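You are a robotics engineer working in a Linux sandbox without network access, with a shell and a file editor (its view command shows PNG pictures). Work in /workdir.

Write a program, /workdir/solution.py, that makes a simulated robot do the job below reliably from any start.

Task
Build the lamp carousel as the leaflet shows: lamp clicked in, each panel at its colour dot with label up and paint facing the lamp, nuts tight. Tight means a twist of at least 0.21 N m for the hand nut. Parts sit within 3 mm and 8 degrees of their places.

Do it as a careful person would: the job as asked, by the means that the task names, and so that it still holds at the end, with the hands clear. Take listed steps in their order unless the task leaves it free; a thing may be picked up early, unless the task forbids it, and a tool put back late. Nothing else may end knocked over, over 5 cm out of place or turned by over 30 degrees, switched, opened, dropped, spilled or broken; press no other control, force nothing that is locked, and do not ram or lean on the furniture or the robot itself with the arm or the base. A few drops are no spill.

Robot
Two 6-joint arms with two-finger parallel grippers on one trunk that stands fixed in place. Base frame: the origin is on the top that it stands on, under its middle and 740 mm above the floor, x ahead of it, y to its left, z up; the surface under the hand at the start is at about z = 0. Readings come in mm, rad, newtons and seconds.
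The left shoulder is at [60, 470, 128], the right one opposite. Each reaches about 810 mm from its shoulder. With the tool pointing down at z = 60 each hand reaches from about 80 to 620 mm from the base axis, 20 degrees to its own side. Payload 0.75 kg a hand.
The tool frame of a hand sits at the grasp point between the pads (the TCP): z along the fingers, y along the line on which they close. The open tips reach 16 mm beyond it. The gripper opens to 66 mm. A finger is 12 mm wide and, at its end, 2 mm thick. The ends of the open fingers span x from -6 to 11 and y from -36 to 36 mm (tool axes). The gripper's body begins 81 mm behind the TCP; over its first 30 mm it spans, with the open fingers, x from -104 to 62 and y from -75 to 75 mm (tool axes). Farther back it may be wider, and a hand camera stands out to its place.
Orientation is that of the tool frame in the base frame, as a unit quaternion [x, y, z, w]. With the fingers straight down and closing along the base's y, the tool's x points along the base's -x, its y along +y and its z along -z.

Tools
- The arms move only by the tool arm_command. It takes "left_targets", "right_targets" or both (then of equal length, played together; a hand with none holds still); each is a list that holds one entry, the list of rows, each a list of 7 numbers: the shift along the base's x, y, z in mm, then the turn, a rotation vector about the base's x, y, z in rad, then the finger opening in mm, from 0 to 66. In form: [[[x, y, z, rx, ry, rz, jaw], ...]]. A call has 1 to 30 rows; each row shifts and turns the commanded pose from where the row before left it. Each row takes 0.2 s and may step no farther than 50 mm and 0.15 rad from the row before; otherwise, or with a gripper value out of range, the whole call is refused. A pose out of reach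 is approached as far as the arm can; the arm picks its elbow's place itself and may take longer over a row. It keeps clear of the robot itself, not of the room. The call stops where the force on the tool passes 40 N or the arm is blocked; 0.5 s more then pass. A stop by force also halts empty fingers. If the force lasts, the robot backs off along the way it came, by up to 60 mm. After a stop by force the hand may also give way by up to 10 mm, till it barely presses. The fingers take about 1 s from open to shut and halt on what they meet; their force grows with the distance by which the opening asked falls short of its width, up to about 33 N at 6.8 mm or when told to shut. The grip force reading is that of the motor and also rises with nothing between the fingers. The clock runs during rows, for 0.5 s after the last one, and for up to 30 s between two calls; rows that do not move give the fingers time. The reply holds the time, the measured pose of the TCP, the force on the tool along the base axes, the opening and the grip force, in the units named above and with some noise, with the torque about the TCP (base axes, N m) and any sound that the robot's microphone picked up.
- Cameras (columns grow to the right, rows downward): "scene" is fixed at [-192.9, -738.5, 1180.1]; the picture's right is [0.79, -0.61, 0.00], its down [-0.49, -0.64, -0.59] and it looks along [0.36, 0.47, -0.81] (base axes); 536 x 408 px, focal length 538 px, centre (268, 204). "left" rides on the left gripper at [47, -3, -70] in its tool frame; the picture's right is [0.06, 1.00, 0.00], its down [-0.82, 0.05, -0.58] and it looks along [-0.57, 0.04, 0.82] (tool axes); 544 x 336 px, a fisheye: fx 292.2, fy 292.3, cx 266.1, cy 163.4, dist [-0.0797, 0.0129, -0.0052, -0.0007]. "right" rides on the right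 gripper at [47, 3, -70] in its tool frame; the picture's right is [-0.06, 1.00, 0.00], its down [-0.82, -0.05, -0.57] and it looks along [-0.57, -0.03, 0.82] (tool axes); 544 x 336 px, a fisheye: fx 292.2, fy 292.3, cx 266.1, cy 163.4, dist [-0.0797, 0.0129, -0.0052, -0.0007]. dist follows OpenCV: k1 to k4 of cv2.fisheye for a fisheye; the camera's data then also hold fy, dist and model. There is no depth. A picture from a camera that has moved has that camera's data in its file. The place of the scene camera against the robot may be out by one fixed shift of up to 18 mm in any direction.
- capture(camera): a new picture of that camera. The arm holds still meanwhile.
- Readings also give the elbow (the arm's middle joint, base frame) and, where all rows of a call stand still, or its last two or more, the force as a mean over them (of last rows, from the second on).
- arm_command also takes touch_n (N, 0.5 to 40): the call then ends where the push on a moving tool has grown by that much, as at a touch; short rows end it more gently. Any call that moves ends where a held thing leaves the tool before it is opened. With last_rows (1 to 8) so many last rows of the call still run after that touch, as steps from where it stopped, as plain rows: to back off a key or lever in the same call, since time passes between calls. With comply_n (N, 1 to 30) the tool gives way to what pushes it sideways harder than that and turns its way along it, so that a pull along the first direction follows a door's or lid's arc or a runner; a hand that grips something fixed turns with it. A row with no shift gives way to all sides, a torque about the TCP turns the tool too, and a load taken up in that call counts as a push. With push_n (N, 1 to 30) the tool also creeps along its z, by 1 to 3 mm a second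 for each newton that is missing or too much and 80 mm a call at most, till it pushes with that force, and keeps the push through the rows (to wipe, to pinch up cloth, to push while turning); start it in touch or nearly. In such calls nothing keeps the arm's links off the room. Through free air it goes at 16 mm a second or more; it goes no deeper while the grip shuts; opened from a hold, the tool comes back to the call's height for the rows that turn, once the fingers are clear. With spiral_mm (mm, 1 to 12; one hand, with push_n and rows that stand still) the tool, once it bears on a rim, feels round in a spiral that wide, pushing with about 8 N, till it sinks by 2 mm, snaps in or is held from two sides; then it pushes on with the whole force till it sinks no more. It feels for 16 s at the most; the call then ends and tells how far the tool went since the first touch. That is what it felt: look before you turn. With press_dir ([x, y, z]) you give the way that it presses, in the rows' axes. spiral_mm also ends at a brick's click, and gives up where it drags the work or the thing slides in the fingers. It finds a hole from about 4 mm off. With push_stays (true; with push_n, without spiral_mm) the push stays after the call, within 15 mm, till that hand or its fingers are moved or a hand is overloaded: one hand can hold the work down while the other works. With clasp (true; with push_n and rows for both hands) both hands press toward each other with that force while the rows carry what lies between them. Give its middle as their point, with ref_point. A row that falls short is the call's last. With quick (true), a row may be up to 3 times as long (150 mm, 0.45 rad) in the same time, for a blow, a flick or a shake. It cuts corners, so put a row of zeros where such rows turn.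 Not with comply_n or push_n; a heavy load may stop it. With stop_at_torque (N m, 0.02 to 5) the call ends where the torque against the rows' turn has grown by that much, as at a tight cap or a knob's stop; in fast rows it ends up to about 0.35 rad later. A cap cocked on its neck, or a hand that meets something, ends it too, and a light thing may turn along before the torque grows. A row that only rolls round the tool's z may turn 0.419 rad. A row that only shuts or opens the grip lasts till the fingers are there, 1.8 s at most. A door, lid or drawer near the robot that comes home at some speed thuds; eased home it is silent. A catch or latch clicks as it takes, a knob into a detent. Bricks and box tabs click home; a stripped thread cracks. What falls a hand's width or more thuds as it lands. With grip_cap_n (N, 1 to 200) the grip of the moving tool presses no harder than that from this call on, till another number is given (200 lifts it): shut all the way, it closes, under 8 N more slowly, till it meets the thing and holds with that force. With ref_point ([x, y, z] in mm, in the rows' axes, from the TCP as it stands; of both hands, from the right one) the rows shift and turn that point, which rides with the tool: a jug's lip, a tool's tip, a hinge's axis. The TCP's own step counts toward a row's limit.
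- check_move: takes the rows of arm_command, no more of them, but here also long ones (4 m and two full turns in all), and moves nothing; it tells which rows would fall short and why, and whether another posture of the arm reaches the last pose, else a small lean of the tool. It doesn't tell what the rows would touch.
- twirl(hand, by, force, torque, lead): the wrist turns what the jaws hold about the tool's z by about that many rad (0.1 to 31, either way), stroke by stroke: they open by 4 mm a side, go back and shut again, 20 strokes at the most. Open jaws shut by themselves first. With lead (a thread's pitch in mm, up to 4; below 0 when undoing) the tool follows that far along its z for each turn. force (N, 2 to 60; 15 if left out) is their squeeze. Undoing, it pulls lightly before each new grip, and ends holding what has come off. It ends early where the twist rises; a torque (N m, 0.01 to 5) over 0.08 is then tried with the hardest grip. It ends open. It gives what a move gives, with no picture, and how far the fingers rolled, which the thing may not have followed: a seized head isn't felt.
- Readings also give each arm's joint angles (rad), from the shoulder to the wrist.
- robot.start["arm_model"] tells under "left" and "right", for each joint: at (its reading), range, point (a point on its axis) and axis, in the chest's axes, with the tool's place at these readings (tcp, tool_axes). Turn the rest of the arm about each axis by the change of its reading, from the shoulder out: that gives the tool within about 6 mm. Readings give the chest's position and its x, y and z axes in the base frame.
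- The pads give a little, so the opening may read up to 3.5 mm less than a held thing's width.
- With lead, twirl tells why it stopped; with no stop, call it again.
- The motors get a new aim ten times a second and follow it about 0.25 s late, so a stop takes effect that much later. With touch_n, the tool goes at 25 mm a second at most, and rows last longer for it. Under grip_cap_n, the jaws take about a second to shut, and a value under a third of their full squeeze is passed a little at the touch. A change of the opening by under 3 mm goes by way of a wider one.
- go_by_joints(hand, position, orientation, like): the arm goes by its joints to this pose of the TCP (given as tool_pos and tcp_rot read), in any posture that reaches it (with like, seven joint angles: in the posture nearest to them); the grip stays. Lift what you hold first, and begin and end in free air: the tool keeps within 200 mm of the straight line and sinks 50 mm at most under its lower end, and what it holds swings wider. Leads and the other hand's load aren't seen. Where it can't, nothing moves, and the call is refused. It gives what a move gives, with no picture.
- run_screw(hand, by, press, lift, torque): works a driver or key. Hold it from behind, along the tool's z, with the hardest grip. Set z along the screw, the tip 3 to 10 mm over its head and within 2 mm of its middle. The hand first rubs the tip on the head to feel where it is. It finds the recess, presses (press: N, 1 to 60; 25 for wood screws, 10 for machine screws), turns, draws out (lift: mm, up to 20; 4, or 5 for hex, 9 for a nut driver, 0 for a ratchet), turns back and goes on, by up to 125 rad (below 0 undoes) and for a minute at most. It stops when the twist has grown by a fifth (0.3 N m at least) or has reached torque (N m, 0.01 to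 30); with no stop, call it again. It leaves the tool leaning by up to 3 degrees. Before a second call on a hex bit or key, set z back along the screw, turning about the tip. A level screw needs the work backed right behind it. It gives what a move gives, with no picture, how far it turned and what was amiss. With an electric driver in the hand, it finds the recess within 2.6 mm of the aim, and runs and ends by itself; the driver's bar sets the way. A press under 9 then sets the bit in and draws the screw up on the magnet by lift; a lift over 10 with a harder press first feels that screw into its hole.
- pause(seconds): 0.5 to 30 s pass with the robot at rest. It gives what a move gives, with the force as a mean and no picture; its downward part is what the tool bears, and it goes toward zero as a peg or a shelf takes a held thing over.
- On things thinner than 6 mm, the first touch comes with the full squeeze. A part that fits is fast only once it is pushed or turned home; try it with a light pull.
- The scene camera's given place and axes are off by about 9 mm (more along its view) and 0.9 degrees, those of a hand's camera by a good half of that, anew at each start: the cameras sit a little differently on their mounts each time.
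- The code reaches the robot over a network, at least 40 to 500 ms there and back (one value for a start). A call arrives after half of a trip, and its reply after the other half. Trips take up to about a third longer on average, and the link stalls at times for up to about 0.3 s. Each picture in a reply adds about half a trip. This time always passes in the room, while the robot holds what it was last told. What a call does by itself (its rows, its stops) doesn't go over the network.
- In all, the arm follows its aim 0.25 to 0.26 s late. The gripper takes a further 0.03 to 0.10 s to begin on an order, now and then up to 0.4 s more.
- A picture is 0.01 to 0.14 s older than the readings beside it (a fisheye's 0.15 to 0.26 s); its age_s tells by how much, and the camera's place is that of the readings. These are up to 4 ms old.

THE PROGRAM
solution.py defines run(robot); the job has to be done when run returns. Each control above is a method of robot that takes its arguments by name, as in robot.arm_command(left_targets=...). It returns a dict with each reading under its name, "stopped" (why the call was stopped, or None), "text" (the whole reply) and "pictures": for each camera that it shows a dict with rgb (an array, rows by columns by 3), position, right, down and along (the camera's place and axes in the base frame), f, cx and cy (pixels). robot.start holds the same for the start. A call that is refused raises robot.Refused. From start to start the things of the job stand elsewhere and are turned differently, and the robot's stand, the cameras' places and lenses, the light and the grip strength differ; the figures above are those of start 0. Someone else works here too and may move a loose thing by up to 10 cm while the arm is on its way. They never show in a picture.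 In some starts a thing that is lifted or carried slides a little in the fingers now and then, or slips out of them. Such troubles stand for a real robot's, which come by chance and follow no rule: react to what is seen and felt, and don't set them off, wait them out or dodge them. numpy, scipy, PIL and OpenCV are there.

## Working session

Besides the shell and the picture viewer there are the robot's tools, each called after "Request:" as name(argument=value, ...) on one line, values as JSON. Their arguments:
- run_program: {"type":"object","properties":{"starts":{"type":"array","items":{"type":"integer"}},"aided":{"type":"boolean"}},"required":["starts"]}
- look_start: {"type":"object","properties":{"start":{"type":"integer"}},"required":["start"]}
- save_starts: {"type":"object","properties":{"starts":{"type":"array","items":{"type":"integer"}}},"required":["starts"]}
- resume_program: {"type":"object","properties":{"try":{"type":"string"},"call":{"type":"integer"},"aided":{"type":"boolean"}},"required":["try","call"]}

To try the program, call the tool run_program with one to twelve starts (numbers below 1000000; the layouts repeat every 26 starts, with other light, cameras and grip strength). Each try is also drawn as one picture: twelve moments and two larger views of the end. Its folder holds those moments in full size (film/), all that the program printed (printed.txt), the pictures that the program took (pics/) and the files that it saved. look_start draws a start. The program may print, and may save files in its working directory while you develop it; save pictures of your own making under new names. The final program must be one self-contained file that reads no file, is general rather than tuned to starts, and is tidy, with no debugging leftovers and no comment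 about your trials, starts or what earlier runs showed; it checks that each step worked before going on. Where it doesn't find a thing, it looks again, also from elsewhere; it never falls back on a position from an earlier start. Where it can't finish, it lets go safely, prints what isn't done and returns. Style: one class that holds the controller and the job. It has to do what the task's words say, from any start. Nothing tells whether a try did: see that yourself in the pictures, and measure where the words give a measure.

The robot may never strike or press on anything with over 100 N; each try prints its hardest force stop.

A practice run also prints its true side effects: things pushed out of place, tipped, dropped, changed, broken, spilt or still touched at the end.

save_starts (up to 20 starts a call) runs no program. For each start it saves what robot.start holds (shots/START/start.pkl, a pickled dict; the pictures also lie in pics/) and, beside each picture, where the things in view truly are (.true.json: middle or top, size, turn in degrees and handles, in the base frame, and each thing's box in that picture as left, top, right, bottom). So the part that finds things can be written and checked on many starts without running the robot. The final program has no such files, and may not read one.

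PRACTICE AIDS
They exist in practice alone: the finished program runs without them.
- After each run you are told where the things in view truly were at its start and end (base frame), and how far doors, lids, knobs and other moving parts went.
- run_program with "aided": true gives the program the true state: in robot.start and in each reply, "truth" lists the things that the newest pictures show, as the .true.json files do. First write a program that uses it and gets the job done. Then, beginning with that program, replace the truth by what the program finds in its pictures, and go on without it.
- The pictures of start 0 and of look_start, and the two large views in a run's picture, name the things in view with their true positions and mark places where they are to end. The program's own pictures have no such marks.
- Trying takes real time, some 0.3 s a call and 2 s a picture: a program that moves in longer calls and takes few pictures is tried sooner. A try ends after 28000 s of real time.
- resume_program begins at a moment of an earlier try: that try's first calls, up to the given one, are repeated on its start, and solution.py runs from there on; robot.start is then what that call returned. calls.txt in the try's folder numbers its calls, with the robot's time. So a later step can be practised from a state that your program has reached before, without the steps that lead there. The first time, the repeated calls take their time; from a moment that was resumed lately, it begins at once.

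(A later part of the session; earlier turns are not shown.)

```bash
cd /workdir; cat src/f_survey.py src/g_job.py
```

```text
    # ------------------------------------------------------------ finding things

    def review(self, shots):
        """Goes through earlier pictures, with the arms believed to stand as they stood then."""
        now = Record(joints=[arm.joints for arm in self.arms.values()])
        for shot in [*shots, now]:
            for arm, joints in zip(self.arms.values(), shot.joints):
                self.set_joints(arm, joints)
            if shot is not now:
                yield shot

    def camera_of(self, shot):
        return chain(shot.arm.name, shot.joints[shot.arm is self.right], shot.arm.errors)[-1] @ shot.arm.camera.local

    def family(self, thing):
        """A thing and all that rides with it."""
        return [thing] + [rider for each in self.things if each.parent is thing for rider in self.family(each)]

    def tints_at(self, shots, points, grow=1.0):
        """The mean tint at each point over the pictures that show it; grey where none does."""
        total, count, solids = np.zeros((len(points), 3)), 1e-6, self.solids(self.arms.values(), cameras=True)
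        for shot in shots:
            camera = self.camera_of(shot)
            pixels = project(shot.lens, apply(inverse(camera), points))
            seen = (in_view(shot, pixels) & ~hidden(camera[:3, 3], points, solids, grow))[:, None]
            total += seen * (tints_of(sample(shot.rgb, pixels[None])[0]).T - (0, *GREY))
            count += seen
        return total / count + (0, *GREY)

    def scan(self, shots, marks, turns, middle, reach, solids=()):
        """Tries a thing in these turns all over a patch of table, outside the solids. Returns the best score and pose."""
        groups = [(tint, np.round(apply(turns, points) / CELL).astype(int)) for tint, points in marks]
        pad, (rows, columns) = max(abs(cells[..., :2]).max() for _, cells in groups), 2 * (np.array(reach) // CELL).astype(int) + 1
        grid = np.r_[middle[:2], 0] + CELL * np.dstack([*np.indices((rows + 2 * pad, columns + 2 * pad))
                                                        - np.reshape((rows // 2 + pad, columns // 2 + pad), (2, 1, 1)),
                                                        np.zeros((rows + 2 * pad, columns + 2 * pad))])
        planes = {tint: [likeness(tints_of(shot.rgb), tint) for shot in shots] for tint, _ in marks}

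        @lru_cache(maxsize=None)
        def layer(tint, level):
            total = np.zeros(grid.shape[:2], np.complex64)
            for shot, plane in zip(shots, planes[tint]):
                pixels = project(shot.lens, apply(inverse(self.camera_of(shot)), grid + level * CELL * Z))
                total += in_view(shot, pixels) * (sample(plane, pixels) + 1j)
            return total

        places = grid[pad:pad + rows, pad:pad + columns]
        free, best = clearance(places[:, :, None] + 5 * Z, 0, solids) > 0, (-1, None)
        for k, turn in enumerate(turns):
            score = free * 1.0
            for tint, cells in groups:
                total = sum(layer(tint, z)[pad + x:pad + x + rows, pad + y:pad + y + columns] for x, y, z in cells[k])
                score *= (total.real / (total.imag + 0.15 * len(cells[k]))) ** (1 / len(groups))
            if score.max() > best[0]:
                best = score.max(), pose(place=places.reshape(-1, 3)[score.argmax()]) @ turn
        return best

    def spot(self, shots, kind, middle=TABLE[0], reach=TABLE[1], skip=()):
        """Where a thing of this kind stands clear of all others, or None."""
        marks, angles = MARKS[kind]
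        turns = shift(0, 0, 14 * (kind == "ring")) @ spin(2, np.arange(*angles) * DEG)
        score, frame = self.scan(shots, marks, turns, middle, reach, ROBOT_SOLIDS + self.solids((*skip, *self.arms.values()), cameras=True))
        self.note("spot", kind, round(score, 2), frame[:3, 3].round(), round(heading(frame[:3, 0]) / DEG))
        return frame if score > 0.42 else None

    def turned_to_dots(self, shot, frame):
        """The base's pose, from one that is right but for sixths of a turn; None if the dots don't tell."""
        dots = apply(frame, np.array([apply(slot, DOT) for slot in SLOTS.values()]))
        tints = self.tints_at([shot], (dots[:, None] + circles((0.1, 4), [0], 6)).reshape(-1, 3), -9).reshape(6, -1, 3)
        colours, hues = (tints[..., 1:] - GREY).mean(1), np.array(list(HUES.values())) * DEG
        fits = np.array([np.exp(-(wrapped(heading(colours) - np.roll(hues, k)) / 0.45) ** 2) @ np.minimum(length(colours) / 0.15, 1)
                         for k in range(6)])
        self.note("dots", fits.round(1))
        return frame @ spin(2, fits.argmax() * 60 * DEG) if fits.max() > np.sort(fits)[-2] + 1.3 else None

    def find_base(self, shots):
        """Finds the base in each picture on its own, which also shows how the arms truly stand."""
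        found = False
        for shot in self.review(shots):
            frame = self.spot([shot], "base", *((self.base.local[:3, 3], (90, 90)) if found else TABLE), self.things)
            frame = None if frame is None else self.turned_to_dots(shot, frame)
            if frame is not None:
                if not found:
                    self.base = self.base or self.add("base", frame, np.zeros(6))
                    self.assume(self.base, None, frame, (60, 60, 0.02, 1e-4, 1e-4, 0.2))
                self.constrain(self.base, shot.arm.camera, to_twist(inverse(self.base.local) @ frame), np.eye(6)[[0, 1, 5]], (5, 5, 0.05))
                found = self.see(shot, self.base, 0.55) or found
        return found

    def confirm(self, shots, thing):
        """Takes in all that the pictures show of a thing. Tells whether any shows it."""
        return any([self.see(shot, thing, 0.45) for shot in self.review(shots)])

    def find(self, shots, kind, thing=None, patch=TABLE):
        """Looks for a thing that stands on the table, a new one unless one is given. Returns it, or None."""
        family = self.family(thing) if thing else []
        frame = self.spot(shots, kind, *patch, family)
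        if frame is None:
            return None
        if thing and kind.endswith("rack"):
            frame = frame @ spin(2, np.pi * (frame[:3, 0] @ thing.local[:3, 0] < 0))
        known, thing = thing, thing or self.add(kind, frame, np.zeros(6))
        self.assume(thing, None, frame, (4, 4, 0.02, 1e-4, 1e-4, {"nut": 0.25, "panel rack": 0.05, "lamp rack": 0.04}.get(kind, 1e-4)))
        thing.seat = seat_on(None, frame, 0)
        if kind in EDGES and not self.confirm(shots, thing):
            if not known:
                self.things.remove(thing)
            return None
        if kind == "ring":
            self.find_holes(shots, thing)
        return thing

    def find_holes(self, shots, ring):
        """Turns the ring to where its holes show, and finds the stand under it."""
        angles, dents = np.arange(0, 360, 1.5) * DEG, 0
        for shot in shots:
            tints = self.tints_at([shot], apply(ring.local, 94 * spin(2, angles)[:, :3, 0] + 6 * Z), -2)
            before, after = np.roll(tints, 4, 0), np.roll(tints, -4, 0)
            dent = np.minimum(length(tints - before), length(tints - after)) - length(before - after)
            dents += (np.clip(dent, 0, 0.4) * (np.minimum(before, after)[:, 1] > 0.7)).reshape(3, -1).sum(0)
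        dents = dents + 0.7 * (np.roll(dents, 1) + np.roll(dents, -1))
        self.note("holes", dents.argmax() * 1.5, np.sort(dents)[[-1, -3, -6, -10]])
        self.assume(ring, None, ring.local @ spin(2, angles[dents.argmax()] - 30 * DEG), (2, 2, 0.02, 1e-4, 1e-4, 0.02))
        self.confirm(shots, ring)
        frame = self.spot(shots, "ring stand", ring.local[:3, 3], (4, 4), self.things)
        if frame is not None:
            self.stand = self.stand or self.add("ring stand", frame, np.zeros(6))
            self.stand.local = frame

    def overlook(self, views):
        """Pictures of the table from both hands, high above it."""
        shots = []
        for arm, side in ((self.left, 1), (self.right, -1)):
            for x, y, yaw, lean in views:
                if self.travel(arm, shift(x, side * y, 330) @ pointing(-side * yaw * DEG, lean * DEG), optional=True):
                    shots.append(self.snap(arm))
            self.park(arm)
        return shots

    def survey(self):
        """Finds the base and everything that stands round it."""
        missing = ["leaflet", "ring", "panel rack", "lamp rack", "wide tube", "narrow tube", "lid", "nut", "nut", "nut"]
        shots = [self.prepare(arm, self.robot.start["pictures"][arm.name]) for arm in self.arms.values()]
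        for arm in self.arms.values():
            self.park(arm)
        shots, based = [], False
        for views in OVERLOOKS:
            shots += self.overlook(views)
            based = based or self.find_base(shots)
            missing = [kind for kind in missing if not (based and self.find(shots, kind))]
            if not missing:
                self.walls = ROOM_WALLS
                self.stock_lamp_rack(shots, *self.named("lamp rack"))
                return self.stock_panel_rack(shots, *self.named("panel rack"))
        raise RuntimeError("didn't find the " + ", ".join(missing if based else ["base"]))

    def named(self, name):
        return [thing for thing in self.things if thing.name == name]

    def add_rider(self, kind, seat, sigma):
        self.add(kind, seat.local, sigma, seat.parent).seat = seat
        return self.things[-1]

    def stock_lamp_rack(self, shots, rack):
        """The lamp stands at one end of its rack, and the blue spacers beside it."""
        ends = [self.tints_at(shots, apply(rack.local @ RACK_PEGS[k], lattice([0], [0], range(40, 110, 10))))[:, 2].mean() for k in (0, 3)]
        self.note("ends", ends)
        self.assume(rack, None, rack.local @ spin(2, np.pi * (ends[0] > ends[1])), (2, 2, 0.02, 1e-4, 1e-4, 0.02))
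        self.add_rider("lamp", seat_on(rack, RACK_PEGS[0], 14), (0.5, 0.5, 0.1, 0.015, 0.015, 1e-4))
        for peg in RACK_PEGS[1:]:
            self.add_rider("spacer", seat_on(rack, peg, 30), (0.5, 0.5, 0.1, 0.01, 0.01, 1e-4))
        self.confirm(shots, rack)

    def stock_panel_rack(self, shots, rack):
        """Finds each panel's painted side and its colour, looking from other sides until all six are told apart."""
        panels = [self.add_rider("panel", seat_on(rack, slot, 16), (0.7, 0.8, 0.1, 0.01, 0.03, 0.015)) for slot in RACK_SLOTS]
        sides, paints = spin(2, np.array([0, np.pi])), np.zeros((12, 2))
        for _ in range(6):
            faces = np.vstack([self.frame(panel) @ sides for panel in panels])
            points = apply(faces, lattice([-1.5], (-12, 0, 12), (60, 72, 84)))
            boards = [board for panel in panels for board in placed(self.frame(panel), SOLIDS["panel"])]

            def frontal(eye):
                return -(unit(eye - points[:, 4]) * faces[:, :3, 0]).sum(1)

            def liking(eye):
                return wanted @ (np.clip(frontal(eye), 0, 0.5) * (~hidden(eye, np.vstack(points), boards)).reshape(12, -1).mean(1))

            for shot in shots:
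                colours = self.tints_at([shot], np.vstack(points), -0.5)[:, 1:].reshape(12, -1, 2) - GREY
                colours = colours[range(12), np.argsort(length(colours))[:, -3]]
                better = (frontal(self.camera_of(shot)[:3, 3]) > 0.22) & (length(colours) > length(paints))
                paints[better] = colours[better]
            vivid = length(paints).reshape(6, 2)
            misses = abs(wrapped(heading(paints.reshape(6, 2, 2)[range(6), vivid.argmax(1)])[:, None] - np.array(list(HUES.values())) * DEG))
            names = linear_sum_assignment(misses ** 2)[1]
            told = (vivid.max(1) > np.maximum(0.38, 1.5 * vivid.min(1))) & (misses[range(6), names] < 28 * DEG)
            self.note("paints", vivid.T.round(2).tolist(), names, (misses[range(6), names] / DEG).round())
            if told.all():
                for panel, side, name in zip(panels, sides[vivid.argmax(1)], names):
                    panel.name, panel.local, panel.seat.local = list(HUES)[name] + " panel", panel.local @ side, panel.seat.local @ side
                return
            wanted = np.repeat(~told, 2) * np.where(length(paints) < 0.01, 1, 0.4) * np.tile(self.rng.uniform(0.5, 1, 2), 6)
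            shots = [self.look_at(apply(rack.local, 70 * Z), 220, 330, liking)]
            self.confirm(shots, rack)
        raise RuntimeError("couldn't tell the panels apart")

    def look_at(self, point, near, far, liking):
        """A picture of a point by a free hand, from where the camera's place is liked best."""
        views = [(liking((tool @ arm.camera.local)[:3, 3]), arm, tool) for arm in self.arms.values() if arm.held is None
                 for tool in self.viewpoints(arm, point, self.solids((arm,)), near, far)]
        for _, arm, tool in sorted(views, key=lambda view: -view[0])[:5]:
            if self.travel(arm, tool, optional=True):
                self.set_jaw(arm, 66)
                return self.snap(arm)
        raise RuntimeError("found no place to look from")

    # ------------------------------------------------------------ the job

    def free_spots(self, thing):
        """Seats on the bare table that both arms reach best."""
        spots = lattice(range(60, 480, 35), range(-210, 220, 35), [0])
        room = clearance(spots[:, None] + np.outer((60, 110), Z), 0, self.solids((thing, self.left, self.right)), 60)
        spots = spots[(room > 55) & (clearance(spots[:, None] + 45 * Z, 0, self.solids((thing, self.left, self.right)), 60) > 44.9)]
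        reach = np.maximum(*(length(spots - shoulder) for shoulder in SHOULDER.values()))
        return [seat_on(None, pose(place=spot), 0) for spot in spots[np.argsort(reach)[:24:2]]]

    def click_in(self, arm):
        for _ in range(4):
            if not self.clicked:
                self.push(arm, -3 * Z)
        if not self.clicked:
            raise RuntimeError("the lamp didn't click")

    def carry(self, thing, seat, stops):
        """One move of a part, to its seat or to a stop on the way there."""
        if not any(arm.held is thing for arm in self.arms.values()):
            self.move = self.plan(thing, seat, stops)
            self.note("===", thing.name, self.move.arm.name, "merit", round(self.move.merit, 3), "lean", round(np.arccos(-self.move.grip[2, 2] * 0.99999) / DEG), "final" if self.move.seat is seat else "relay")
            if self.move.merit <= 0:
                raise RuntimeError(f"no grip brings the {thing.name} to its place")
            self.park(self.other(self.move.arm))
            self.take(self.move.arm, thing, self.move.grip)
        arm, self.clicked = self.move.arm, False
        if self.move.seat is seat and thing.kind == "nut":
            return self.screw_on(arm, seat)
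        local = self.put(arm, self.move.seat)
        if self.move.seat is seat and thing.kind == "lamp":
            self.click_in(arm)
        self.release(arm, self.move.seat, local)
        self.inspect(thing, local, arm)

    def inspect(self, thing, local, arm):
        """Checks that a part has stayed where a hand let go of it."""
        verdicts = []
        for looker in (self.other(arm), arm) if thing.parent else (arm,):
            shot = self.snap(looker)
            self.see(shot, self.base)
            verdicts.append(self.see(shot, thing, 0.4, spread(2, 2, 6, 0.03, 0.03, 0.03)))
            if verdicts[-1]:
                break
        miss = to_twist(inverse(local) @ thing.local)
        self.note("left", verdicts, miss * np.repeat([1, 1 / DEG], 3))
        self.real(thing)
        if thing.kind != "lamp" and (verdicts.count(False) == len(verdicts) or thing.parent and miss[2] > 4):
            thing.seat = seat_on(thing.parent, local, thing.seat.gates[0])
            raise RuntimeError(f"the {thing.name} hasn't stayed in place")

    def regroup(self, thing):
        """After a mishap: frees the hands, looks over the table and finds again whatever has moved."""
        for arm in self.arms.values():
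            if arm.held and not self.feels(arm, arm.held):
                self.attach(arm.held, None)
                arm.held = None
            if arm.held is None and arm.jaw < 1:
                self.set_jaw(arm, max(arm.opening + 10, HOLDS[thing.kind].opening))
            if self.room(arm, arm.joints, self.solids((arm, arm.held))) < 15:
                self.slide(arm, 35 * (Z if arm.held else -self.frame(arm)[:3, 2]), PINCH, free=False)
        shots = []
        missing = [each for each in self.things if each.kind in MARKS and each.kind in EDGES and each.parent is None and each is not thing]
        missing += [thing] * (thing.parent is None or thing.parent.kind != "hand")
        for views in OVERLOOKS:
            shots += self.overlook(views)
            missing = [each for each in missing if not self.find_again(shots, each)]
            if not any(each is thing or each is self.base for each in missing):
                return
        raise LookupError("lost sight of the " + ", ".join(each.name for each in missing))

    def find_again(self, shots, thing):
        verdicts = [self.see(shot, thing, 0.5) for shot in self.review(shots)]
        self.note("again", thing.name, verdicts)
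        if verdicts.count(True) > verdicts.count(False) / 2 or thing.parent and False not in verdicts:
            return True
        if thing is self.base:
            return self.find_base(shots)
        return thing.kind in MARKS and self.find(shots, thing.kind, thing)

    def fit(self, thing, seat, stops=()):
        """Brings a part to its seat, going on from wherever a mishap leaves it."""
        trouble = None
        for _ in range(8):
            try:
                if trouble:
                    self.regroup(thing)
                trouble = None
                self.carry(thing, seat, [*stops, *(self.free_spots(thing) if thing.kind in STANDS_ALONE else ())])
                if thing.seat is seat:
                    return
            except RuntimeError as mishap:
                self.note("MISHAP", mishap)
                print(f"Trying again: {mishap}.")
                trouble = mishap
        raise RuntimeError(f"gave up on the {thing.name}")

    def fit_alike(self, kind, seats, relay):
        """Brings like parts to their seats, the one that is hardest to reach first."""
        parts = self.named(kind)
        seats = sorted(seats, key=lambda seat: self.plan(parts[0], seat).merit)
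        for k, seat in enumerate(seats):
            part = max(parts, key=lambda each: self.plan(each, seat, self.free_spots(each)[:4] * (not relay)).merit)
            parts = [each for each in parts if each is not part]
            self.fit(part, seat, seats[k + 1:] * relay)
            self.to_do.remove(kind)

    def build(self):
        """The steps of the leaflet, in its order."""
        self.survey()
        slots = {colour + " panel": seat_on(self.base, slot, HOLDER_TOP - PLATE) for colour, slot in SLOTS.items()}
        seats = {"lamp": seat_on(self.base, shift(0, 0, PLATE), SOCKET_TOP - PLATE),
                 "narrow tube": seat_on(self.base, shift(0, 0, PLATE), 126, SOCKET_TOP - PLATE),
                 "wide tube": seat_on(self.base, shift(0, 0, PLATE), 126, HUB_TOP - PLATE),
                 "lid": seat_on(self.base, shift(0, 0, 123), 19), **slots}
        while self.to_do[0] in seats:
            name = self.to_do[0]
            self.fit(*self.named(name), seats[name], [slots[each] for each in self.to_do[1:] if each in slots and name in slots])
            self.to_do.remove(name)
        self.fit_alike("spacer", [seat_on(self.base, rod @ shift(0, 0, PLATE), ROD_TOP - PLATE) for rod in RODS], True)
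        self.fit(*self.named("ring"), seat_on(self.base, shift(0, 0, 138), ROD_TOP - 138))
        self.to_do.remove("ring")
        self.fit_alike("nut", [seat_on(self.base, rod @ shift(0, 0, 144), ROD_TOP - 144, lean=7 * DEG) for rod in RODS], False)
```

```bash
cd /workdir; cat src/x_dev.py; cat tmp/mk.sh tmp/common.py tmp/j.py; cat tools/build.py tools/ed.py; ls; ls runs 2>/dev/null | tail -30
```

```text
# ================= dev harness
import pickle, time, os, traceback, copy
cv2.setNumThreads(1)
np.set_printoptions(precision=2, suppress=True, linewidth=220)


class Tap:
    def __init__(s, robot):
        s.r = robot; s.start = robot.start; s.Refused = getattr(robot, 'Refused', KeyError); s.n = 0; s.log = []; s.truth = {}; s.events = []; s.t = 0; s.fr = []

    def __getattr__(s, name):
        if name.startswith('_'): raise AttributeError(name)
        def call(**k):
            r = getattr(s.r, name)(**k); s.n += 1; s.t = r.get('time_s', s.t)
            if r.get('heard') or r.get('stopped'): s.events.append((s.n, r.get('heard'), r.get('stopped')))
            s.log.append((s.n, name, k, {a: b for a, b in r.items() if a != 'pictures'}))
            if 'truth' in r and name == 'capture': s.truth = r['truth']
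            return r
        return call


def overlay(shot, marks, sc=2):
    im = cv2.resize(shot.lens['rgb'][:, :, ::-1], None, fx=sc, fy=sc, interpolation=cv2.INTER_CUBIC).copy()
    for name, uv, fits in marks:
        for p, f in zip(uv, fits):
            cv2.circle(im, tuple(np.round(((p + 0.5) * sc - 0.5) * 16).astype(int)), 14, (0, 255, 0) if f > .5 else (255, 0, 255), -1, cv2.LINE_AA, 4)
    return cv2.rotate(im, cv2.ROTATE_180)


class Dev(Builder):
    quiet = False; files = True

    def __init__(s, robot):
        s.out = open('dev.txt', 'a') if s.files else None; s.shot = None
        Builder.__init__(s, robot if isinstance(robot, Tap) else Tap(robot))

    def note(s, *a):
        while getattr(s.robot, 'events', None): s.note('EVENT', s.robot.events.pop(0))
        t = f'[{s.robot.n} {s.robot.t:.0f}s cpu{time.process_time():.0f}] ' + ' '.join(str(x) for x in a)
        if s.out: s.out.write(t + '\n'); s.out.flush()
        elif not s.quiet: print(t)

    def state(s):
        return {k: v for k, v in s.__dict__.items() if k not in ('robot', 'out', 'shot')}

    def flush_shot(s):
        if s.shot is not None and s.files:
            os.makedirs('ov', exist_ok=True); cv2.imwrite(f'ov/{s.shot.n:04d}.jpg', overlay(s.shot, s.shot.marks), [1, 88])
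        s.shot = None

    def prepare(s, arm, picture):
        s.flush_shot()
        if s.files:
            os.makedirs('st', exist_ok=True); pickle.dump((s.state(), arm.name, picture), open(f'st/{s.robot.n:04d}.pkl', 'wb'))
        shot = Builder.prepare(s, arm, picture); s.mark(shot); return shot

    def mark(s, shot):
        if not hasattr(shot, 'marks'): shot.marks = []; shot.n = s.robot.n; s.shot = shot

    def match(s, shot, thing, *a, **k):
        s.mark(shot); fr = s.relative(thing, shot.arm.camera); sg = np.sqrt(np.diag(s.doubt(thing, shot.arm.camera)))
        f = Builder.match(s, shot, thing, *a, **k)
        if f is not None:
            shot.marks.append((thing.name, project(shot.lens, apply(fr @ from_twist(f.twist), f.edges[:, :3])), f.fits))
            if thing.kind != 'hand' or f.share < 0.8:
                s.note(f'  {shot.arm.name[0]} sees {thing.name} n{len(f.edges)} sh{f.share:.2f} sur{f.surprise:.1f}', f.twist[:3].round(1), (f.twist[3:] / DEG).round(1), 'sg', sg[:3].round(1), (sg[3:] / DEG).round(1))
        else: s.note(f'  {shot.arm.name[0]} no view of {thing.name}')
        return f

    def travel(s, arm, tool, **k):
        r = Builder.travel(s, arm, tool, **k)
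        e = to_twist(inverse(tool) @ s.frame(arm))
        s.note('travel', arm.name[0], tool[:3, 3].round(), 'q', arm.joints, 'miss', e[:3].round(1), (e[3:] / DEG).round(1), '' if r else 'NO WAY'); return r

    def slide(s, arm, way, point=(0, 0, 0), *a, **k):
        p = apply(s.frame(arm), point); Builder.slide(s, arm, way, point, *a, **k)
        s.note('slide', arm.name[0], way.round(1), 'miss', (apply(s.frame(arm), point) - p - way).round(1))

    def learn_lag(s, arm, joints, aims, turned, free):
        s.robot.fr.append((s.robot.n, arm.name, joints, aims, arm.joints, free, arm.in_step, arm.held.kind if arm.held else None, arm.lag.copy()))
        Builder.learn_lag(s, arm, joints, aims, turned, free)

    def set_jaw(s, arm, *a, **k):
        Builder.set_jaw(s, arm, *a, **k); s.note('jaw', arm.name[0], arm.jaw, '->', arm.opening, s.reply[arm.name + '_gripper_force'])

    def save(s, tag):
        pickle.dump((s.state(), s.robot.n), open(f'ck_{tag}.pkl', 'wb')); s.note('CHECKPOINT', tag)

    @classmethod
    def resume(c, robot, path):
        s = c.__new__(c); s.out = open('dev.txt', 'a'); s.shot = None; s.robot = Tap(robot)
        st, s.robot.n = pickle.load(open('/workdir/runs/' + path, 'rb')); s.__dict__.update(st); return s

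    def real(s, thing):
        names = {'lamp': 'xenon lamp', 'narrow tube': 'narrow filter tube', 'wide tube': 'wide filter tube', 'lid': 'filter lid', 'spacer': 'spacer tube', 'ring': 'top ring', 'nut': 'hand nut', 'base': 'carousel base'}
        name = names.get(thing.kind) or thing.name.replace('panel', 'exposure panel')
        tr = s.robot.truth; tr = tr['things'] if isinstance(tr, dict) and tr else tr
        s.note('TRUE', thing.name, [(t['centre'], t['yaw'], t['tilt']) for t in tr if t['name'] == name], 'est', s.frame(thing)[:3, 3].round(1))

    def finish(s):
        s.flush_shot(); pickle.dump(s.robot.log, open('log.pkl', 'wb')); pickle.dump(s.robot.fr, open('fr.pkl', 'wb'))

    def from_truth(s, truth):
        tr = {}
        for t in (truth['things'] if isinstance(truth, dict) else truth): tr.setdefault(t['name'], []).append(t)
        at = lambda t, a=0, z=0: shift(t['centre'][0], t['centre'][1], z) @ spin(2, (t['yaw'] + a) * DEG)
        flat = lambda d, a: (d, d, 0.02, 1e-4, 1e-4, a * DEG)
        s.base = s.add('base', at(tr['carousel base'][0], 90), flat(2, 1))
        P = np.array([tr[c + ' exposure panel'][0]['centre'] for c in ('yellow', 'blue', 'purple', 'orange') if c + ' exposure panel' in tr])
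        t = tr['red exposure panel'][0]; s.panel_rack = s.add('panel rack', at(t, 90) @ shift(-38, 0, 0), flat(3, 1))
        s.panels = {c: s.add('panel', sl, (0.7, 0.8, 0.1, 0.01, 0.03, 0.015), s.panel_rack, c + ' panel') for c, sl in zip(('yellow', 'green', 'blue', 'purple', 'red', 'orange'), RACK_SLOTS)}
        s.lamp_rack = s.add('lamp rack', at(tr['xenon lamp'][0], 90) @ shift(0, -78, 0), flat(2, 1))
        s.lamp = s.add('lamp', RACK_PEGS[0], (0.5, 0.5, 0.1, 0.015, 0.015, 1e-4), s.lamp_rack)
        s.spacers = [s.add('spacer', p, (0.5, 0.5, 0.1, 0.01, 0.01, 1e-4), s.lamp_rack) for p in RACK_PEGS[1:]]
        s.narrow = s.add('narrow tube', at(tr['narrow filter tube'][0]), flat(2, 0.01))
        s.wide = s.add('wide tube', at(tr['wide filter tube'][0]), flat(2, 0.01))
        s.lid = s.add('lid', at(tr['filter lid'][0]), flat(2, 0.01))
        s.ring = s.add('ring', at(tr['top ring'][0], 90, 14), flat(2, 1))
        s.nuts = [s.add('nut', at(t), flat(2, 0.01)) for t in tr.get('hand nut', [])]
        s.walls = ROOM_WALLS
        for t in s.things: t.seat = seat_on(t.parent, t.local, {'lamp': 14, 'spacer': 30, 'panel': 16}.get(t.kind, 0))
cd /workdir; cat tmp/common.py tmp/j.py > tmp/job.py; python3 tools/build.py tmp/job.py; python3 -c "import ast;ast.parse(open('solution.py').read())"; date

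def layout_of(robot):
    import json, glob
    tr = robot.start['truth']; tr = tr['things'] if isinstance(tr, dict) else tr
    B = [t for t in tr if t['name'] == 'carousel base'][0]['centre'][:2]; R = [t for t in tr if t['name'] == 'top ring'][0]['centre'][:2]
    return int(np.argmin(length(np.array(LAYOUTS) - (B + R))))


def dev_run(robot, job, cls=None):
    b = (cls or Dev)(robot); pickle.dump(robot.start, open('start.pkl', 'wb'))
    try: job(b)
    except Exception as e:
        b.note(traceback.format_exc()); print('FAILED', repr(e))
    print('left to do', b.to_do, 'calls', b.robot.n, 'cpu', round(time.process_time()))
    b.finish()
LAYOUTS = [[191.0, -5.0, 323.0, 326.0], [290.0, -11.0, 465.0, 264.0], [249.0, -23.0, 416.0, 347.0], [270.0, -21.0, 427.0, 294.0], [284.0, -12.0, 486.0, 298.0], [267.0, -5.0, 436.0, 313.0], [237.0, 39.0, 415.0, 366.0], [210.0, -27.0, 404.0, 282.0], [261.0, -25.0, 485.0, 308.0], [254.0, -12.0, 448.0, 298.0], [285.0, 0.0, 435.0, 285.0], [215.0, 34.0, 418.0, 351.0], [285.0, 0.0, 505.0, 280.0], [284.0, 42.0, 425.0, 336.0], [287.0, -61.0, 439.0, 222.0], [346.0, -65.0, 496.0, 228.0], [322.0, -15.0, 469.0, 299.0], [304.0, -8.0, 478.0, 291.0], [281.0, -7.0, 477.0, 280.0], [268.0, -12.0, 438.0, 272.0], [322.0, -19.0, 494.0, 295.0], [285.0, 0.0, 451.0, 279.0], [263.0, -20.0, 467.0, 277.0], [249.0, -20.0, 447.0, 316.0], [285.0, -100.0, 470.0, 220.0], [308.0, 32.0, 428.0, 341.0]]

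class Try(Dev):
    count = 0
    def is_down(s, arm, local, seat):
        return True if arm.held.kind == 'nut' else Dev.is_down(s, arm, local, seat)

    def tell(s, tag, arm, thing, look=True):
        r = s.reply; rod = s.frame(s.base) @ s.nut_seat.local
        s.note(tag, 'rod in tool', apply(inverse(s.frame(arm)), apply(rod, 18 * Z)).round(1), 'tcp', r[arm.name + '_tool_pos'], 'cmd', arm.command[:3, 3].round(1), 'F', r[arm.name + '_contact_force'], 'T', r[arm.name + '_torque'][2], 'w', r[arm.name + '_width'], 'q', arm.joints,
               [l for l in r['text'].split('\n') if not l.startswith(('left_', 'right_', 'chest', 'truth', 'time'))][:6])
        if look:
            shot = s.snap(s.other(arm)); s.see(shot, s.base, 0.45, SHIFTED); s.real(thing)

    def roll(s, arm, a, down=0, **k):
        n = int(abs(a) / 0.14) + 1
        try: s.send(arm, [arm.command @ shift(0, 0, down * (i + 1) / n) @ spin(2, a * (i + 1) / n) for i in range(n)], free=False, **k)
        except RuntimeError as e: s.note('STOP', e); return False
        return True

    def twirl(s, arm, thing, by, **k):
        r = s.robot.twirl(hand=arm.name, by=by, **k); s.read(r); s.tell(f'TWIRL {by} {k}', arm, thing); s.lose_command(arm)
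        return r['stopped']

    def screw_on(s, arm, seat):
        thing, helper = arm.held, s.other(arm); s.count += 1; s.nut_seat = seat
        v = (s.variant + s.count) % 3; s.note('VARIANT', v)
        local = s.put(arm, seat_on(s.base, seat.local @ shift(0, 0, 6), 3))
        s.tell('ON', arm, thing, False)
        s.watch(helper, thing, s.base, placed(s.frame(arm), [drum(135, -250, -40)]))
        s.tell('ON', arm, thing)
        if v > 0:
            s.roll(arm, min(2.5, 2.9 - arm.joints[5]), 0.5); s.tell('ROLL', arm, thing)
            s.slide(arm, 3 * Z, PINCH, free=False); s.tell('PULL', arm, thing, False)
            s.slide(arm, -4 * Z, PINCH, free=False); s.tell('BACK', arm, thing, False)
        if v == 2:
            for j in range(12):
                s.set_jaw(arm, 38); s.roll(arm, -4 * np.pi / 4 * (1 + 0.5 * (arm.joints[5] > 1.9)))
                s.settle(arm, apply(s.frame(s.base) @ seat.local, (17 - 0.7 * j) * Z), 10 * Z, 0.8, 2)
                s.set_jaw(arm, 0, 15); s.tell('GRIP', arm, thing, False)
                ok = s.roll(arm, np.pi * (1 + 0.5 * (arm.joints[5] < -1.9)), 0.7, stop_at_torque=0.12); s.tell('STROKE', arm, thing, j % 2 == 0 or not ok)
                if not ok: break
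        for by in (1, 3.1, 10, 31, 31, 31):
            if s.twirl(arm, thing, by, force=15, torque=0.28, lead=1.25): break
        arm.held = None; thing.seat = seat; s.assume(thing, s.base, seat.local, (0.6, 0.6, 3, 0.01, 0.01, 0.3))
        arm.jaw = 40
        try:
            s.set_jaw(arm, 40); s.tell('OPEN', arm, thing, False)
            s.slide(arm, -35 * s.frame(arm)[:3, 2], PINCH)
        except RuntimeError as e: s.note('STOP', e)
        s.see(s.snap(helper), thing); s.see(s.snap(arm), thing); s.real(thing); s.note('nut z', thing.local[2, 3])


def run(robot):
    k = layout_of(robot)
    def job(b):
        b.to_do = STEPS[10:]; b.variant = k
        b.build()
    dev_run(robot, job, Try)
import sys,glob
# usage: build.py [devjob.py] -> solution.py ; also tmp/sol.py for import
src=''.join(open(f).read() for f in sorted(glob.glob('/workdir/src/[a-m]_*.py')))
open('/workdir/tools/sol.py','w').write(src+open('/workdir/src/x_dev.py').read())
if len(sys.argv)>1 and sys.argv[1]!='lib':
    src='import os\nos.environ["OMP_NUM_THREADS"]=os.environ["OPENBLAS_NUM_THREADS"]="1"\n'+src+open('/workdir/src/x_dev.py').read()+open(sys.argv[1]).read()
if sys.argv[1:]!=['lib']: open('/workdir/solution.py','w').write(src)
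A,B,C,D,E_,F,G,XD=['/workdir/src/'+f for f in 'a_geom.py b_vision.py c_parts.py d_core.py e_hands.py f_survey.py g_job.py x_dev.py'.split()]
def sub(path,a,b,n=1):
    s=open(path).read(); assert s.count(a)==n,(path,a,s.count(a)); open(path,'w').write(s.replace(a,b))
def between(path,a,b,new):
    s=open(path).read(); assert s.count(a)==1,(path,a,s.count(a)); i=s.index(a); j=s.index(b,i) if b else len(s); open(path,'w').write(s[:i]+new+s[j:])
bak
pics
runs
shots
solution.py
src
start0
tmp
tools
014_start10
015_start10
016_start10
017_start1
017_start10
017_start11
017_start18
017_start19
017_start2
017_start23
017_start5
018_start10
019_start26
019_start27
019_start28
019_start29
019_start30
019_start32
019_start33
019_start34
019_start40
019_start41
019_start43
019_start46
020_start26
020_start27
020_start29
020_start40
020_start41
020_start44
```

```bash
cd /workdir; cat tools/seg.py tools/nut.py tools/crop.py tools/st.py tools/sv.py tmp/sv.sh; ls runs/020_start27 | head -30
```

```text
import sys,re
run,a,b=sys.argv[1],int(sys.argv[2]),int(sys.argv[3]); skip=sys.argv[4] if len(sys.argv)>4 else 'NOTHING'
for l in open(f'/workdir/runs/{run}/dev.txt'):
    m=re.match(r'\[(\d+) ',l)
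    if m and a<=int(m.group(1))<=b and not re.search(skip,l) and not re.search('sees (left|right)',l):
        t=re.sub(r'^\[(\d+) \d+s cpu\d+\]',r'\1',l.rstrip()); t=re.sub(r' +',' ',t).replace('[ ','[').replace(' ]',']').replace('. ',' ').replace('.]',']').replace(', ',' '); print(t[:170])
import sys,re
for run in sys.argv[1:]:
    print('-----',run); L=open(f'/workdir/runs/{run}/dev.txt').read().split('\n'); 
    for i,l in enumerate(L):
        t=re.sub(r' cpu\d+','',l)
        if re.search(r'\] (ON|ROLL|PULL|BACK|GRIP|STROKE|TWIRL|OPEN|VARIANT|STOP|MISHAP|=== nut)',l):
            t=re.sub(r"\{.*?\} ",'',t); t=re.sub(r'rod in tool','rod',t); t=re.sub(r' +',' ',t).replace(', ',' ').replace('[ ','[').replace("'",'').replace('fingers rolled','rolled')
            t=re.sub(r' cmd \[.*?\]','',t); t=re.sub(r'q \[\S+ \S+ (\S+) \S+ \S+ (\S+) ?\]',r'q3 \1 q6 \2',t); t=re.sub(r'^\[(\d+) \d+s\]',r'\1',t).replace(' []','')
            for m in L[i+1:i+6]:
                if 'TRUE nut' in m and re.search(r'ON|ROLL|STROKE|TWIRL',t):
                    est=[float(x) for x in m.split('est')[1].strip(' []').split()]; c=eval(m.split('TRUE nut')[1].split('est')[0])
                    if c: c=min(c,key=lambda x:abs(x[0][0]-est[0])+abs(x[0][1]-est[1])); t+=f' TRUE {[int(v) for v in c[0]]} {c[1]:.0f} {c[2]}'
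                    break
                if re.search(r'\] [A-Z]{2}',m) and 'EVENT' not in m: break
            print(t[:260])
# crop.py out half scale cols kind run:n ... : crops round a thing (believed pose), with its believed edges
import sys; sys.path.insert(0,'/workdir/tools')
from st import *
Dev.quiet=True
def crop(run,n,kind,half,sc,gamma=0.7,draw=True):
    b,s=load(run,n); held=[a.held for a in b.arms.values() if a.held and a.held.kind==kind]
    c=held or [t for t in b.things if t.kind==kind or t.name==kind]
    cam=b.frame(s.arm.camera); mid=lambda t: project(s.lens,apply(inverse(cam)@b.frame(t),SOLIDS[t.kind][-1].frame[:3,3]))
    t=min(c,key=lambda t:length(mid(t)-(272,168))); u,v=np.clip(mid(t),half,(544-half,336-half)).astype(int)
    im=cv2.resize((255*(s.lens['rgb'][v-half:v+half,u-half:u+half,::-1]/255.)**gamma).astype(np.uint8),None,fx=sc,fy=sc,interpolation=cv2.INTER_CUBIC)
    if draw:
        e=b.visible_edges(t,cam,b.solids((t,s.arm),cameras=True))
        for p in project(s.lens,apply(inverse(cam)@b.frame(t),e[:,:3])): cv2.circle(im,tuple((((p-(u-half,v-half)+.5)*sc-.5)*16).round().astype(int)),20,(0,255,255),-1,cv2.LINE_AA,4)
        for a in b.arms.values():
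            tips=np.array([(x,sd*(a.opening/2+y),z) for sd in (-1,1) for x,y,z in [(-2,0,16),(7.8,0,16),(7.8,1.9,16),(-2,1.9,16),(-11.3,2.5,-9.5),(13.4,14.1,-12)]])
            for p in project(s.lens,apply(inverse(cam)@b.frame(a),tips)): cv2.circle(im,tuple((((p-(u-half,v-half)+.5)*sc-.5)*16).round().astype(int)),30,(0,0,255),-1,cv2.LINE_AA,4)
        for th in [b.base]:
            P=np.vstack([apply(r,circles([4],[153],16)) for r in RODS])
            for p in project(s.lens,apply(inverse(cam)@b.frame(th),P)): cv2.circle(im,tuple((((p-(u-half,v-half)+.5)*sc-.5)*16).round().astype(int)),16,(255,0,0),-1,cv2.LINE_AA,4)
    return cv2.rotate(im,cv2.ROTATE_180)
if __name__=='__main__':
    half,sc,cols,kind=int(sys.argv[1]),float(sys.argv[2]),int(sys.argv[3]),sys.argv[4]; L=[]
    for a in sys.argv[5:]:
        if ':' in a: run,a=a.split(':'); run=run.replace('_','_start')
        L.append((run,int(a)))
    mont([crop(r,n,kind,half,sc) for r,n in L],'/workdir/tmp/m.png',cols,labels=[f'{r[-2:]}:{n}' for r,n in L])
import os; os.environ['OMP_NUM_THREADS']='1'
from rect import *
from mont import mont
Dev.files=False
def load(run,n,see=()):
    st,name,pic=pickle.load(open(f'/workdir/runs/{run}/st/{n:04d}.pkl','rb'))
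    b=Dev.__new__(Dev); b.__dict__.update(st); b.out=None; b.shot=None; b.robot=Record(n=n,t=0)
    s=b.prepare(b.arms[name],pic)
    for t in see: b.see(s,eval('b.'+t))
    return b,s
def log(run): return pickle.load(open(f'/workdir/runs/{run}/log.pkl','rb'))
# replays the survey pictures of a run without truth and compares with the truth
import sys; sys.path.insert(0,'/workdir/tools')
from st import *
from layouts import layout
import glob
def survey(run,verbose=False,count=8):
    s=int(run.split('start')[1]); st0,tr=layout(s%26); Dev.quiet=not verbose
    L=log(run); fs=sorted(glob.glob(f'/workdir/runs/{run}/st/*.pkl'))[:count]
    if s>=26: st0=pickle.load(open(f'/workdir/runs/{run}/start.pkl','rb'))
    b=Dev(Record(start=st0))
    shots=[]; P={int(f[-8:-4]):pickle.load(open(f,'rb'))[1:] for f in fs}
    class Stop(Exception): pass
    def overlook(views):
        if shots: raise Stop('more views')
        for n,name,k,r in L:
            if n>max(P): break
            if name=='capture':
                arm=b.arms[P[n][0]]; pic=P[n][1]; arm.joints=solve_joints(arm.name,b.camera_reading(pic)@inverse(arm.mount))[0]; shots.append(b.prepare(arm,pic))
            else: b.read(r)
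        return shots
    def look_at(*a): raise Stop('look_at')
    b.overlook=overlook; b.park=lambda arm:None; b.look_at=look_at
    try: b.survey(); res='ok'
    except Stop as e: res=str(e)
    names={'lamp': 'xenon lamp', 'narrow tube': 'narrow filter tube', 'wide tube': 'wide filter tube', 'lid': 'filter lid', 'spacer': 'spacer tube', 'ring': 'top ring', 'nut': 'hand nut', 'base': 'carousel base'}
    o=[]
    for t in b.things:
        c=[x for x in tr if x['name']==(names.get(t.kind) or t.name.replace('panel','exposure panel'))]
        f=b.frame(t)
        if c:
            x=min(c,key=lambda x:length(f[:2,3]-x['centre'][:2])); e=length(f[:2,3]-x['centre'][:2]); per={'base':360,'ring':120,'nut':45,'panel':360}.get(t.kind)
            o.append(f"{t.name[:6]} {e:.0f}"+(f"/{wrapped(heading(f[:3,0])/DEG-x['yaw']-90,per):.0f}" if per else '') if e<20 else f'{t.name}?{f[:2,3].round()}')
        elif t.kind!='panel': o.append(f"{t.name}{f[:2,3].round()}{heading(f[:3,0])/DEG:.0f}")
    print(run,res,f'cpu{time.process_time():.0f}',', '.join(o),flush=True)
    return b,shots
if __name__=='__main__':
    for d in sorted(glob.glob(f'/workdir/runs/{sys.argv[1]}')): survey(d.split('/')[-1],len(sys.argv)>2)
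cd /workdir; python3 tools/build.py lib; (python3 tools/sv.py "$1" v > tmp/f0.txt &  python3 tools/sv.py "$2" v > tmp/f1.txt; wait); cat tmp/f0.txt tmp/f1.txt | grep -v "sees\|no view\|spot base" | sed 's/^\[0 0s cpu[0-9]*\] //' | awk '/^dots/{d=d" "substr($0,6);next} /^spot/{s=s" "$0;next} /^0[0-9][0-9]_/{print d; print s; d="";s=""} {print}' | sed 's/spot //g; s/\[[^]]*\. *\] -\?[0-9]\+//g; s/  */ /g; s/np.float64//g' | cut -c1-420
calls.txt
dev.txt
film
film.png
fr.pkl
log.pkl
ov
pics
printed.txt
solution.py
st
start.pkl
```

```bash
cd /workdir; grep -n "STROKE\|GRIP\|ROLL\|PULL\|BACK\|\] ON\|VARIANT\|STOP" runs/020_start40/dev.txt | cut -c1-260 | head -70
```

```text
379:[174 328s cpu46] VARIANT 0
437:[199 364s cpu53] ON rod in tool [ 4.1  0.4 10. ] tcp [364.1, -4.1, 175.7] cmd [367.4  -6.2 194.4] F [3.2, 5.1, 1.7] T -0.05 w 26.3 q [ 1.01  0.51  1.03 -0.06  1.31  0.19] ["right joints allow a turn about the tool's z of: [2.793, -3.142]"]
439:[200 367s cpu53] ON rod in tool [ 3.9  0.9 10. ] tcp [364.4, -4.6, 175.7] cmd [367.4  -6.2 194.4] F [1.8, 4.9, 0.6] T -0.01 w 26.3 q [ 1.01  0.51  1.04 -0.06  1.3   0.19] ["left joints allow a turn about the tool's z of: [1.222, -4.712]"]
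468:[220 403s cpu56] VARIANT 1
502:[237 433s cpu61] ON rod in tool [ 0.9 -0.5  8.9] tcp [290.8, -149.1, 172.5] cmd [ 290.2 -148.4  178.6] F [0.1, 1.8, 4.2] T -0.03 w 26.8 q [ 0.95  0.08  1.66 -0.    1.32 -0.3 ] ["right joints allow a turn about the tool's z of: [3.316, -2.618]"]
504:[238 436s cpu61] ON rod in tool [ 0.9 -0.5  9. ] tcp [290.8, -149.1, 172.6] cmd [ 290.2 -148.4  178.6] F [0.7, 1.6, 3.4] T -0.05 w 26.8 q [ 0.95  0.08  1.66 -0.    1.32 -0.3 ] ["left joints allow a turn about the tool's z of: [1.396, -4.712]"]
508:[240 441s cpu61] ROLL rod in tool [-0.1  0.1  8.6] tcp [290.8, -150.5, 171.8] cmd [ 290.2 -148.4  178.1] F [0.6, -0.9, 5.4] T 0.08 w 26.7 q [ 0.95  0.08  1.67 -0.01  1.32  2.19] ["right joints allow a turn about the tool's z of: [0.873, -5.236]"]
513:[242 443s cpu61] PULL rod in tool [0.  0.1 8.7] tcp [290.9, -150.6, 171.9] cmd [ 294.7 -148.3  182.6] F [-1.5, -2.1, -4.9] T -0.01 w 26.7 q [ 0.95  0.08  1.66 -0.01  1.33  2.19] ["right joints allow a turn about the tool's z of: [0.873, -5.236]"]
515:[243 444s cpu61] BACK rod in tool [0.  0.2 8.6] tcp [290.8, -150.7, 171.8] cmd [ 292.5 -151.5  175.6] F [-0.3, 2.0, 5.8] T 0.01 w 26.7 q [ 0.95  0.07  1.67 -0.    1.31  2.19] ["right joints allow a turn about the tool's z of: [0.873, -5.236]"]
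560:[274 727s cpu64] VARIANT 2
590:[289 752s cpu69] ON rod in tool [-1.1  0.5 11.4] tcp [200.4, -14.3, 174.2] cmd [198.4 -14.4 189.8] F [2.5, 5.6, 0.2] T 0.01 w 26.4 q [ 1.28  0.47  1.09 -0.01  1.65 -0.24] ["right joints allow a turn about the tool's z of: [3.142, -2.793]"]
592:[291 760s cpu70] ON rod in tool [-1.4  0.4 11.4] tcp [200.3, -14.6, 174.3] cmd [198.4 -14.4 189.8] F [1.2, 3.7, 0.5] T 0.01 w 26.2 q [ 1.28  0.47  1.09 -0.01  1.64 -0.24] ["left joints allow a turn about the tool's z of: [4.538, -1.571]"]
595:[293 765s cpu70] ROLL rod in tool [ 0.9 -0.  11.8] tcp [200.2, -13.9, 174.6] cmd [198.4 -14.5 189.3] F [1.6, 3.5, -1.6] T 0.05 w 26.3 q [ 1.28  0.47  1.09 -0.01  1.64  2.25] ["right joints allow a turn about the tool's z of: [0.698, -5.236]"]
600:[295 767s cpu70] PULL rod in tool [ 0.9 -0.  11.9] tcp [200.2, -13.8, 174.6] cmd [198.8 -11.  189. ] F [-1.1, -6.3, -7.7] T 0.06 w 26.3 q [ 1.28  0.47  1.08 -0.01  1.65  2.26] ["right joints allow a turn about the tool's z of: [0.698, -5.236]"]
602:[296 768s cpu70] BACK rod in tool [ 0.8 -0.1 11.8] tcp [200.2, -13.8, 174.5] cmd [197.9 -14.  185.8] F [1.1, 2.7, 4.2] T -0.01 w 26.3 q [ 1.28  0.47  1.09 -0.01  1.64  2.26] ["right joints allow a turn about the tool's z of: [0.698, -5.236]"]
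606:[301 781s cpu70] GRIP rod in tool [-0.7 -1.2  9.6] tcp [200.9, -13.9, 172.3] cmd [198.6  -9.5 181.1] F [-0.7, -4.9, 3.8] T -0.04 w 26.5 q [ 1.28  0.47  1.09 -0.01  1.64 -2.45] ["right joints allow a turn about the tool's z of: [5.411, -0.524]"]
607:[303 790s cpu70] STROKE rod in tool [ 0.8 -0.5  9. ] tcp [200.5, -13.7, 171.7] cmd [198.6  -9.5 180.4] F [0.8, -2.5, 4.6] T 0.06 w 26.6 q [ 1.28  0.47  1.09 -0.01  1.64  2.25] ["right joints allow a turn about the tool's z of: [0.698, -5.236]"]
615:[310 804s cpu71] GRIP rod in tool [-0.4 -0.9  9.7] tcp [200.5, -13.8, 172.4] cmd [197.1 -13.1 185.6] F [1.6, 3.3, 1.7] T 0.06 w 26.9 q [ 1.28  0.47  1.09 -0.01  1.64 -2.45] ["right joints allow a turn about the tool's z of: [5.411, -0.524]"]
616:[312 812s cpu71] STROKE rod in tool [ 0.8 -0.6 10. ] tcp [200.6, -13.6, 172.7] cmd [197.1 -13.1 184.9] F [1.2, 1.4, -0.6] T 0.08 w 26.7 q [ 1.28  0.47  1.09 -0.01  1.63  2.25] ["right joints allow a turn about the tool's z of: [0.698, -5.236]"]
621:[318 826s cpu71] GRIP rod in tool [-0.3 -0.9  9.3] tcp [200.4, -13.9, 172.0] cmd [196.6 -13.  181.5] F [1.6, 2.1, 2.6] T 0.05 w 26.7 q [ 1.28  0.46  1.1  -0.01  1.63 -2.45] ["right joints allow a turn about the tool's z of: [5.411, -0.524]"]
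622:[320 834s cpu71] STROKE rod in tool [ 1.  -0.5  8.6] tcp [200.6, -14.0, 171.3] cmd [196.6 -13.  180.8] F [1.3, 0.4, 0.9] T 0.08 w 26.8 q [ 1.28  0.46  1.1  -0.01  1.63  2.26] ["right joints allow a turn about the tool's z of: [0.698, -5.236]"]
630:[327 848s cpu71] GRIP rod in tool [-3.9 -0.8  8.9] tcp [203.4, -12.0, 171.5] cmd [203.4 -10.1 177.6] F [0.2, -1.8, 1.6] T -0.06 w 26.8 q [ 1.27  0.47  1.09 -0.01  1.62 -2.45] ["right joints allow a turn about the tool's z of: [5.411, -0.524]"]
631:[329 858s cpu71] STROKE rod in tool [-3.4 -1.1  8.3] tcp [198.7, -10.0, 170.8] cmd [203.4 -10.1 176.9] F [-1.6, -2.9, -0.1] T 0.06 w 26.2 q [ 1.28  0.48  1.09 -0.    1.63  2.24] ["right joints allow a turn about the tool's z of: [0.698, -5.236]"]
636:[335 872s cpu71] GRIP rod in tool [-0.2  1.4  8.4] tcp [199.1, -12.1, 171.0] cmd [197.2 -13.6 184. ] F [2.0, 6.1, 0.3] T 0.07 w 26.9 q [ 1.28  0.47  1.09 -0.01  1.63 -2.45] ["right joints allow a turn about the tool's z of: [5.411, -0.524]"]
637:[337 880s cpu71] STROKE rod in tool [-1.3 -1.   8.4] tcp [199.8, -11.8, 171.0] cmd [197.2 -13.7 183.3] F [1.1, 1.6, -0.6] T 0.08 w 26.7 q [ 1.28  0.47  1.1  -0.01  1.62  2.26] ["right joints allow a turn about the tool's z of: [0.698, -5.236]"]
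646:[344 895s cpu72] GRIP rod in tool [-0.6  0.6  8.2] tcp [199.8, -12.6, 170.9] cmd [197.5 -12.4 177.9] F [2.1, 1.6, 0.3] T 0.05 w 26.6 q [ 1.28  0.47  1.1  -0.01  1.62 -2.45] ["right joints allow a turn about the tool's z of: [5.411, -0.524]"]
647:[346 903s cpu72] STROKE rod in tool [-1.5  0.6  7.3] tcp [198.3, -12.6, 170.0] cmd [197.5 -12.4 177.2] F [0.6, 0.6, -0.8] T 0.07 w 26.6 q [ 1.28  0.46  1.11 -0.01  1.62  2.26] ["right joints allow a turn about the tool's z of: [0.698, -5.236]"]
652:[352 916s cpu72] GRIP rod in tool [1.  0.8 7.4] tcp [198.4, -13.3, 170.1] cmd [197.2 -12.  176.9] F [-0.3, -1.4, 0.5] T 0.05 w 26.7 q [ 1.28  0.46  1.11 -0.01  1.62 -2.45] ["right joints allow a turn about the tool's z of: [5.411, -0.524]"]
653:[354 925s cpu72] STROKE rod in tool [-0.8  0.4  7.5] tcp [198.9, -13.0, 170.2] cmd [197.2 -12.  176.2] F [0.8, 0.0, 1.4] T 0.06 w 26.6 q [ 1.28  0.47  1.1  -0.01  1.62  2.26] ["right joints allow a turn about the tool's z of: [0.698, -5.236]"]
661:[361 939s cpu72] GRIP rod in tool [-0.2  0.6  8.5] tcp [199.5, -12.8, 171.2] cmd [197.1 -12.1 175.9] F [1.3, 1.0, 0.4] T 0.01 w 26.6 q [ 1.28  0.46  1.1  -0.01  1.62 -2.45] ["right joints allow a turn about the tool's z of: [5.411, -0.524]"]
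663:[362 945s cpu72] STOP the right arm stopped: stopped in row 20 (right hand): the torque grew by the amount asked; the commanded pose is now the measured one
664:[362 945s cpu72] STROKE rod in tool [-0.6 -0.9  8.1] tcp [198.6, -13.5, 170.8] cmd [198.8 -13.  177.3] F [-0.5, -1.3, 0.1] T -0.18 w 26.6 q [ 1.28  0.46  1.11 -0.01  1.62  0.22] ["right joints allow a turn about the tool's z of: [2.793, -3.142]", 'stopped 
```

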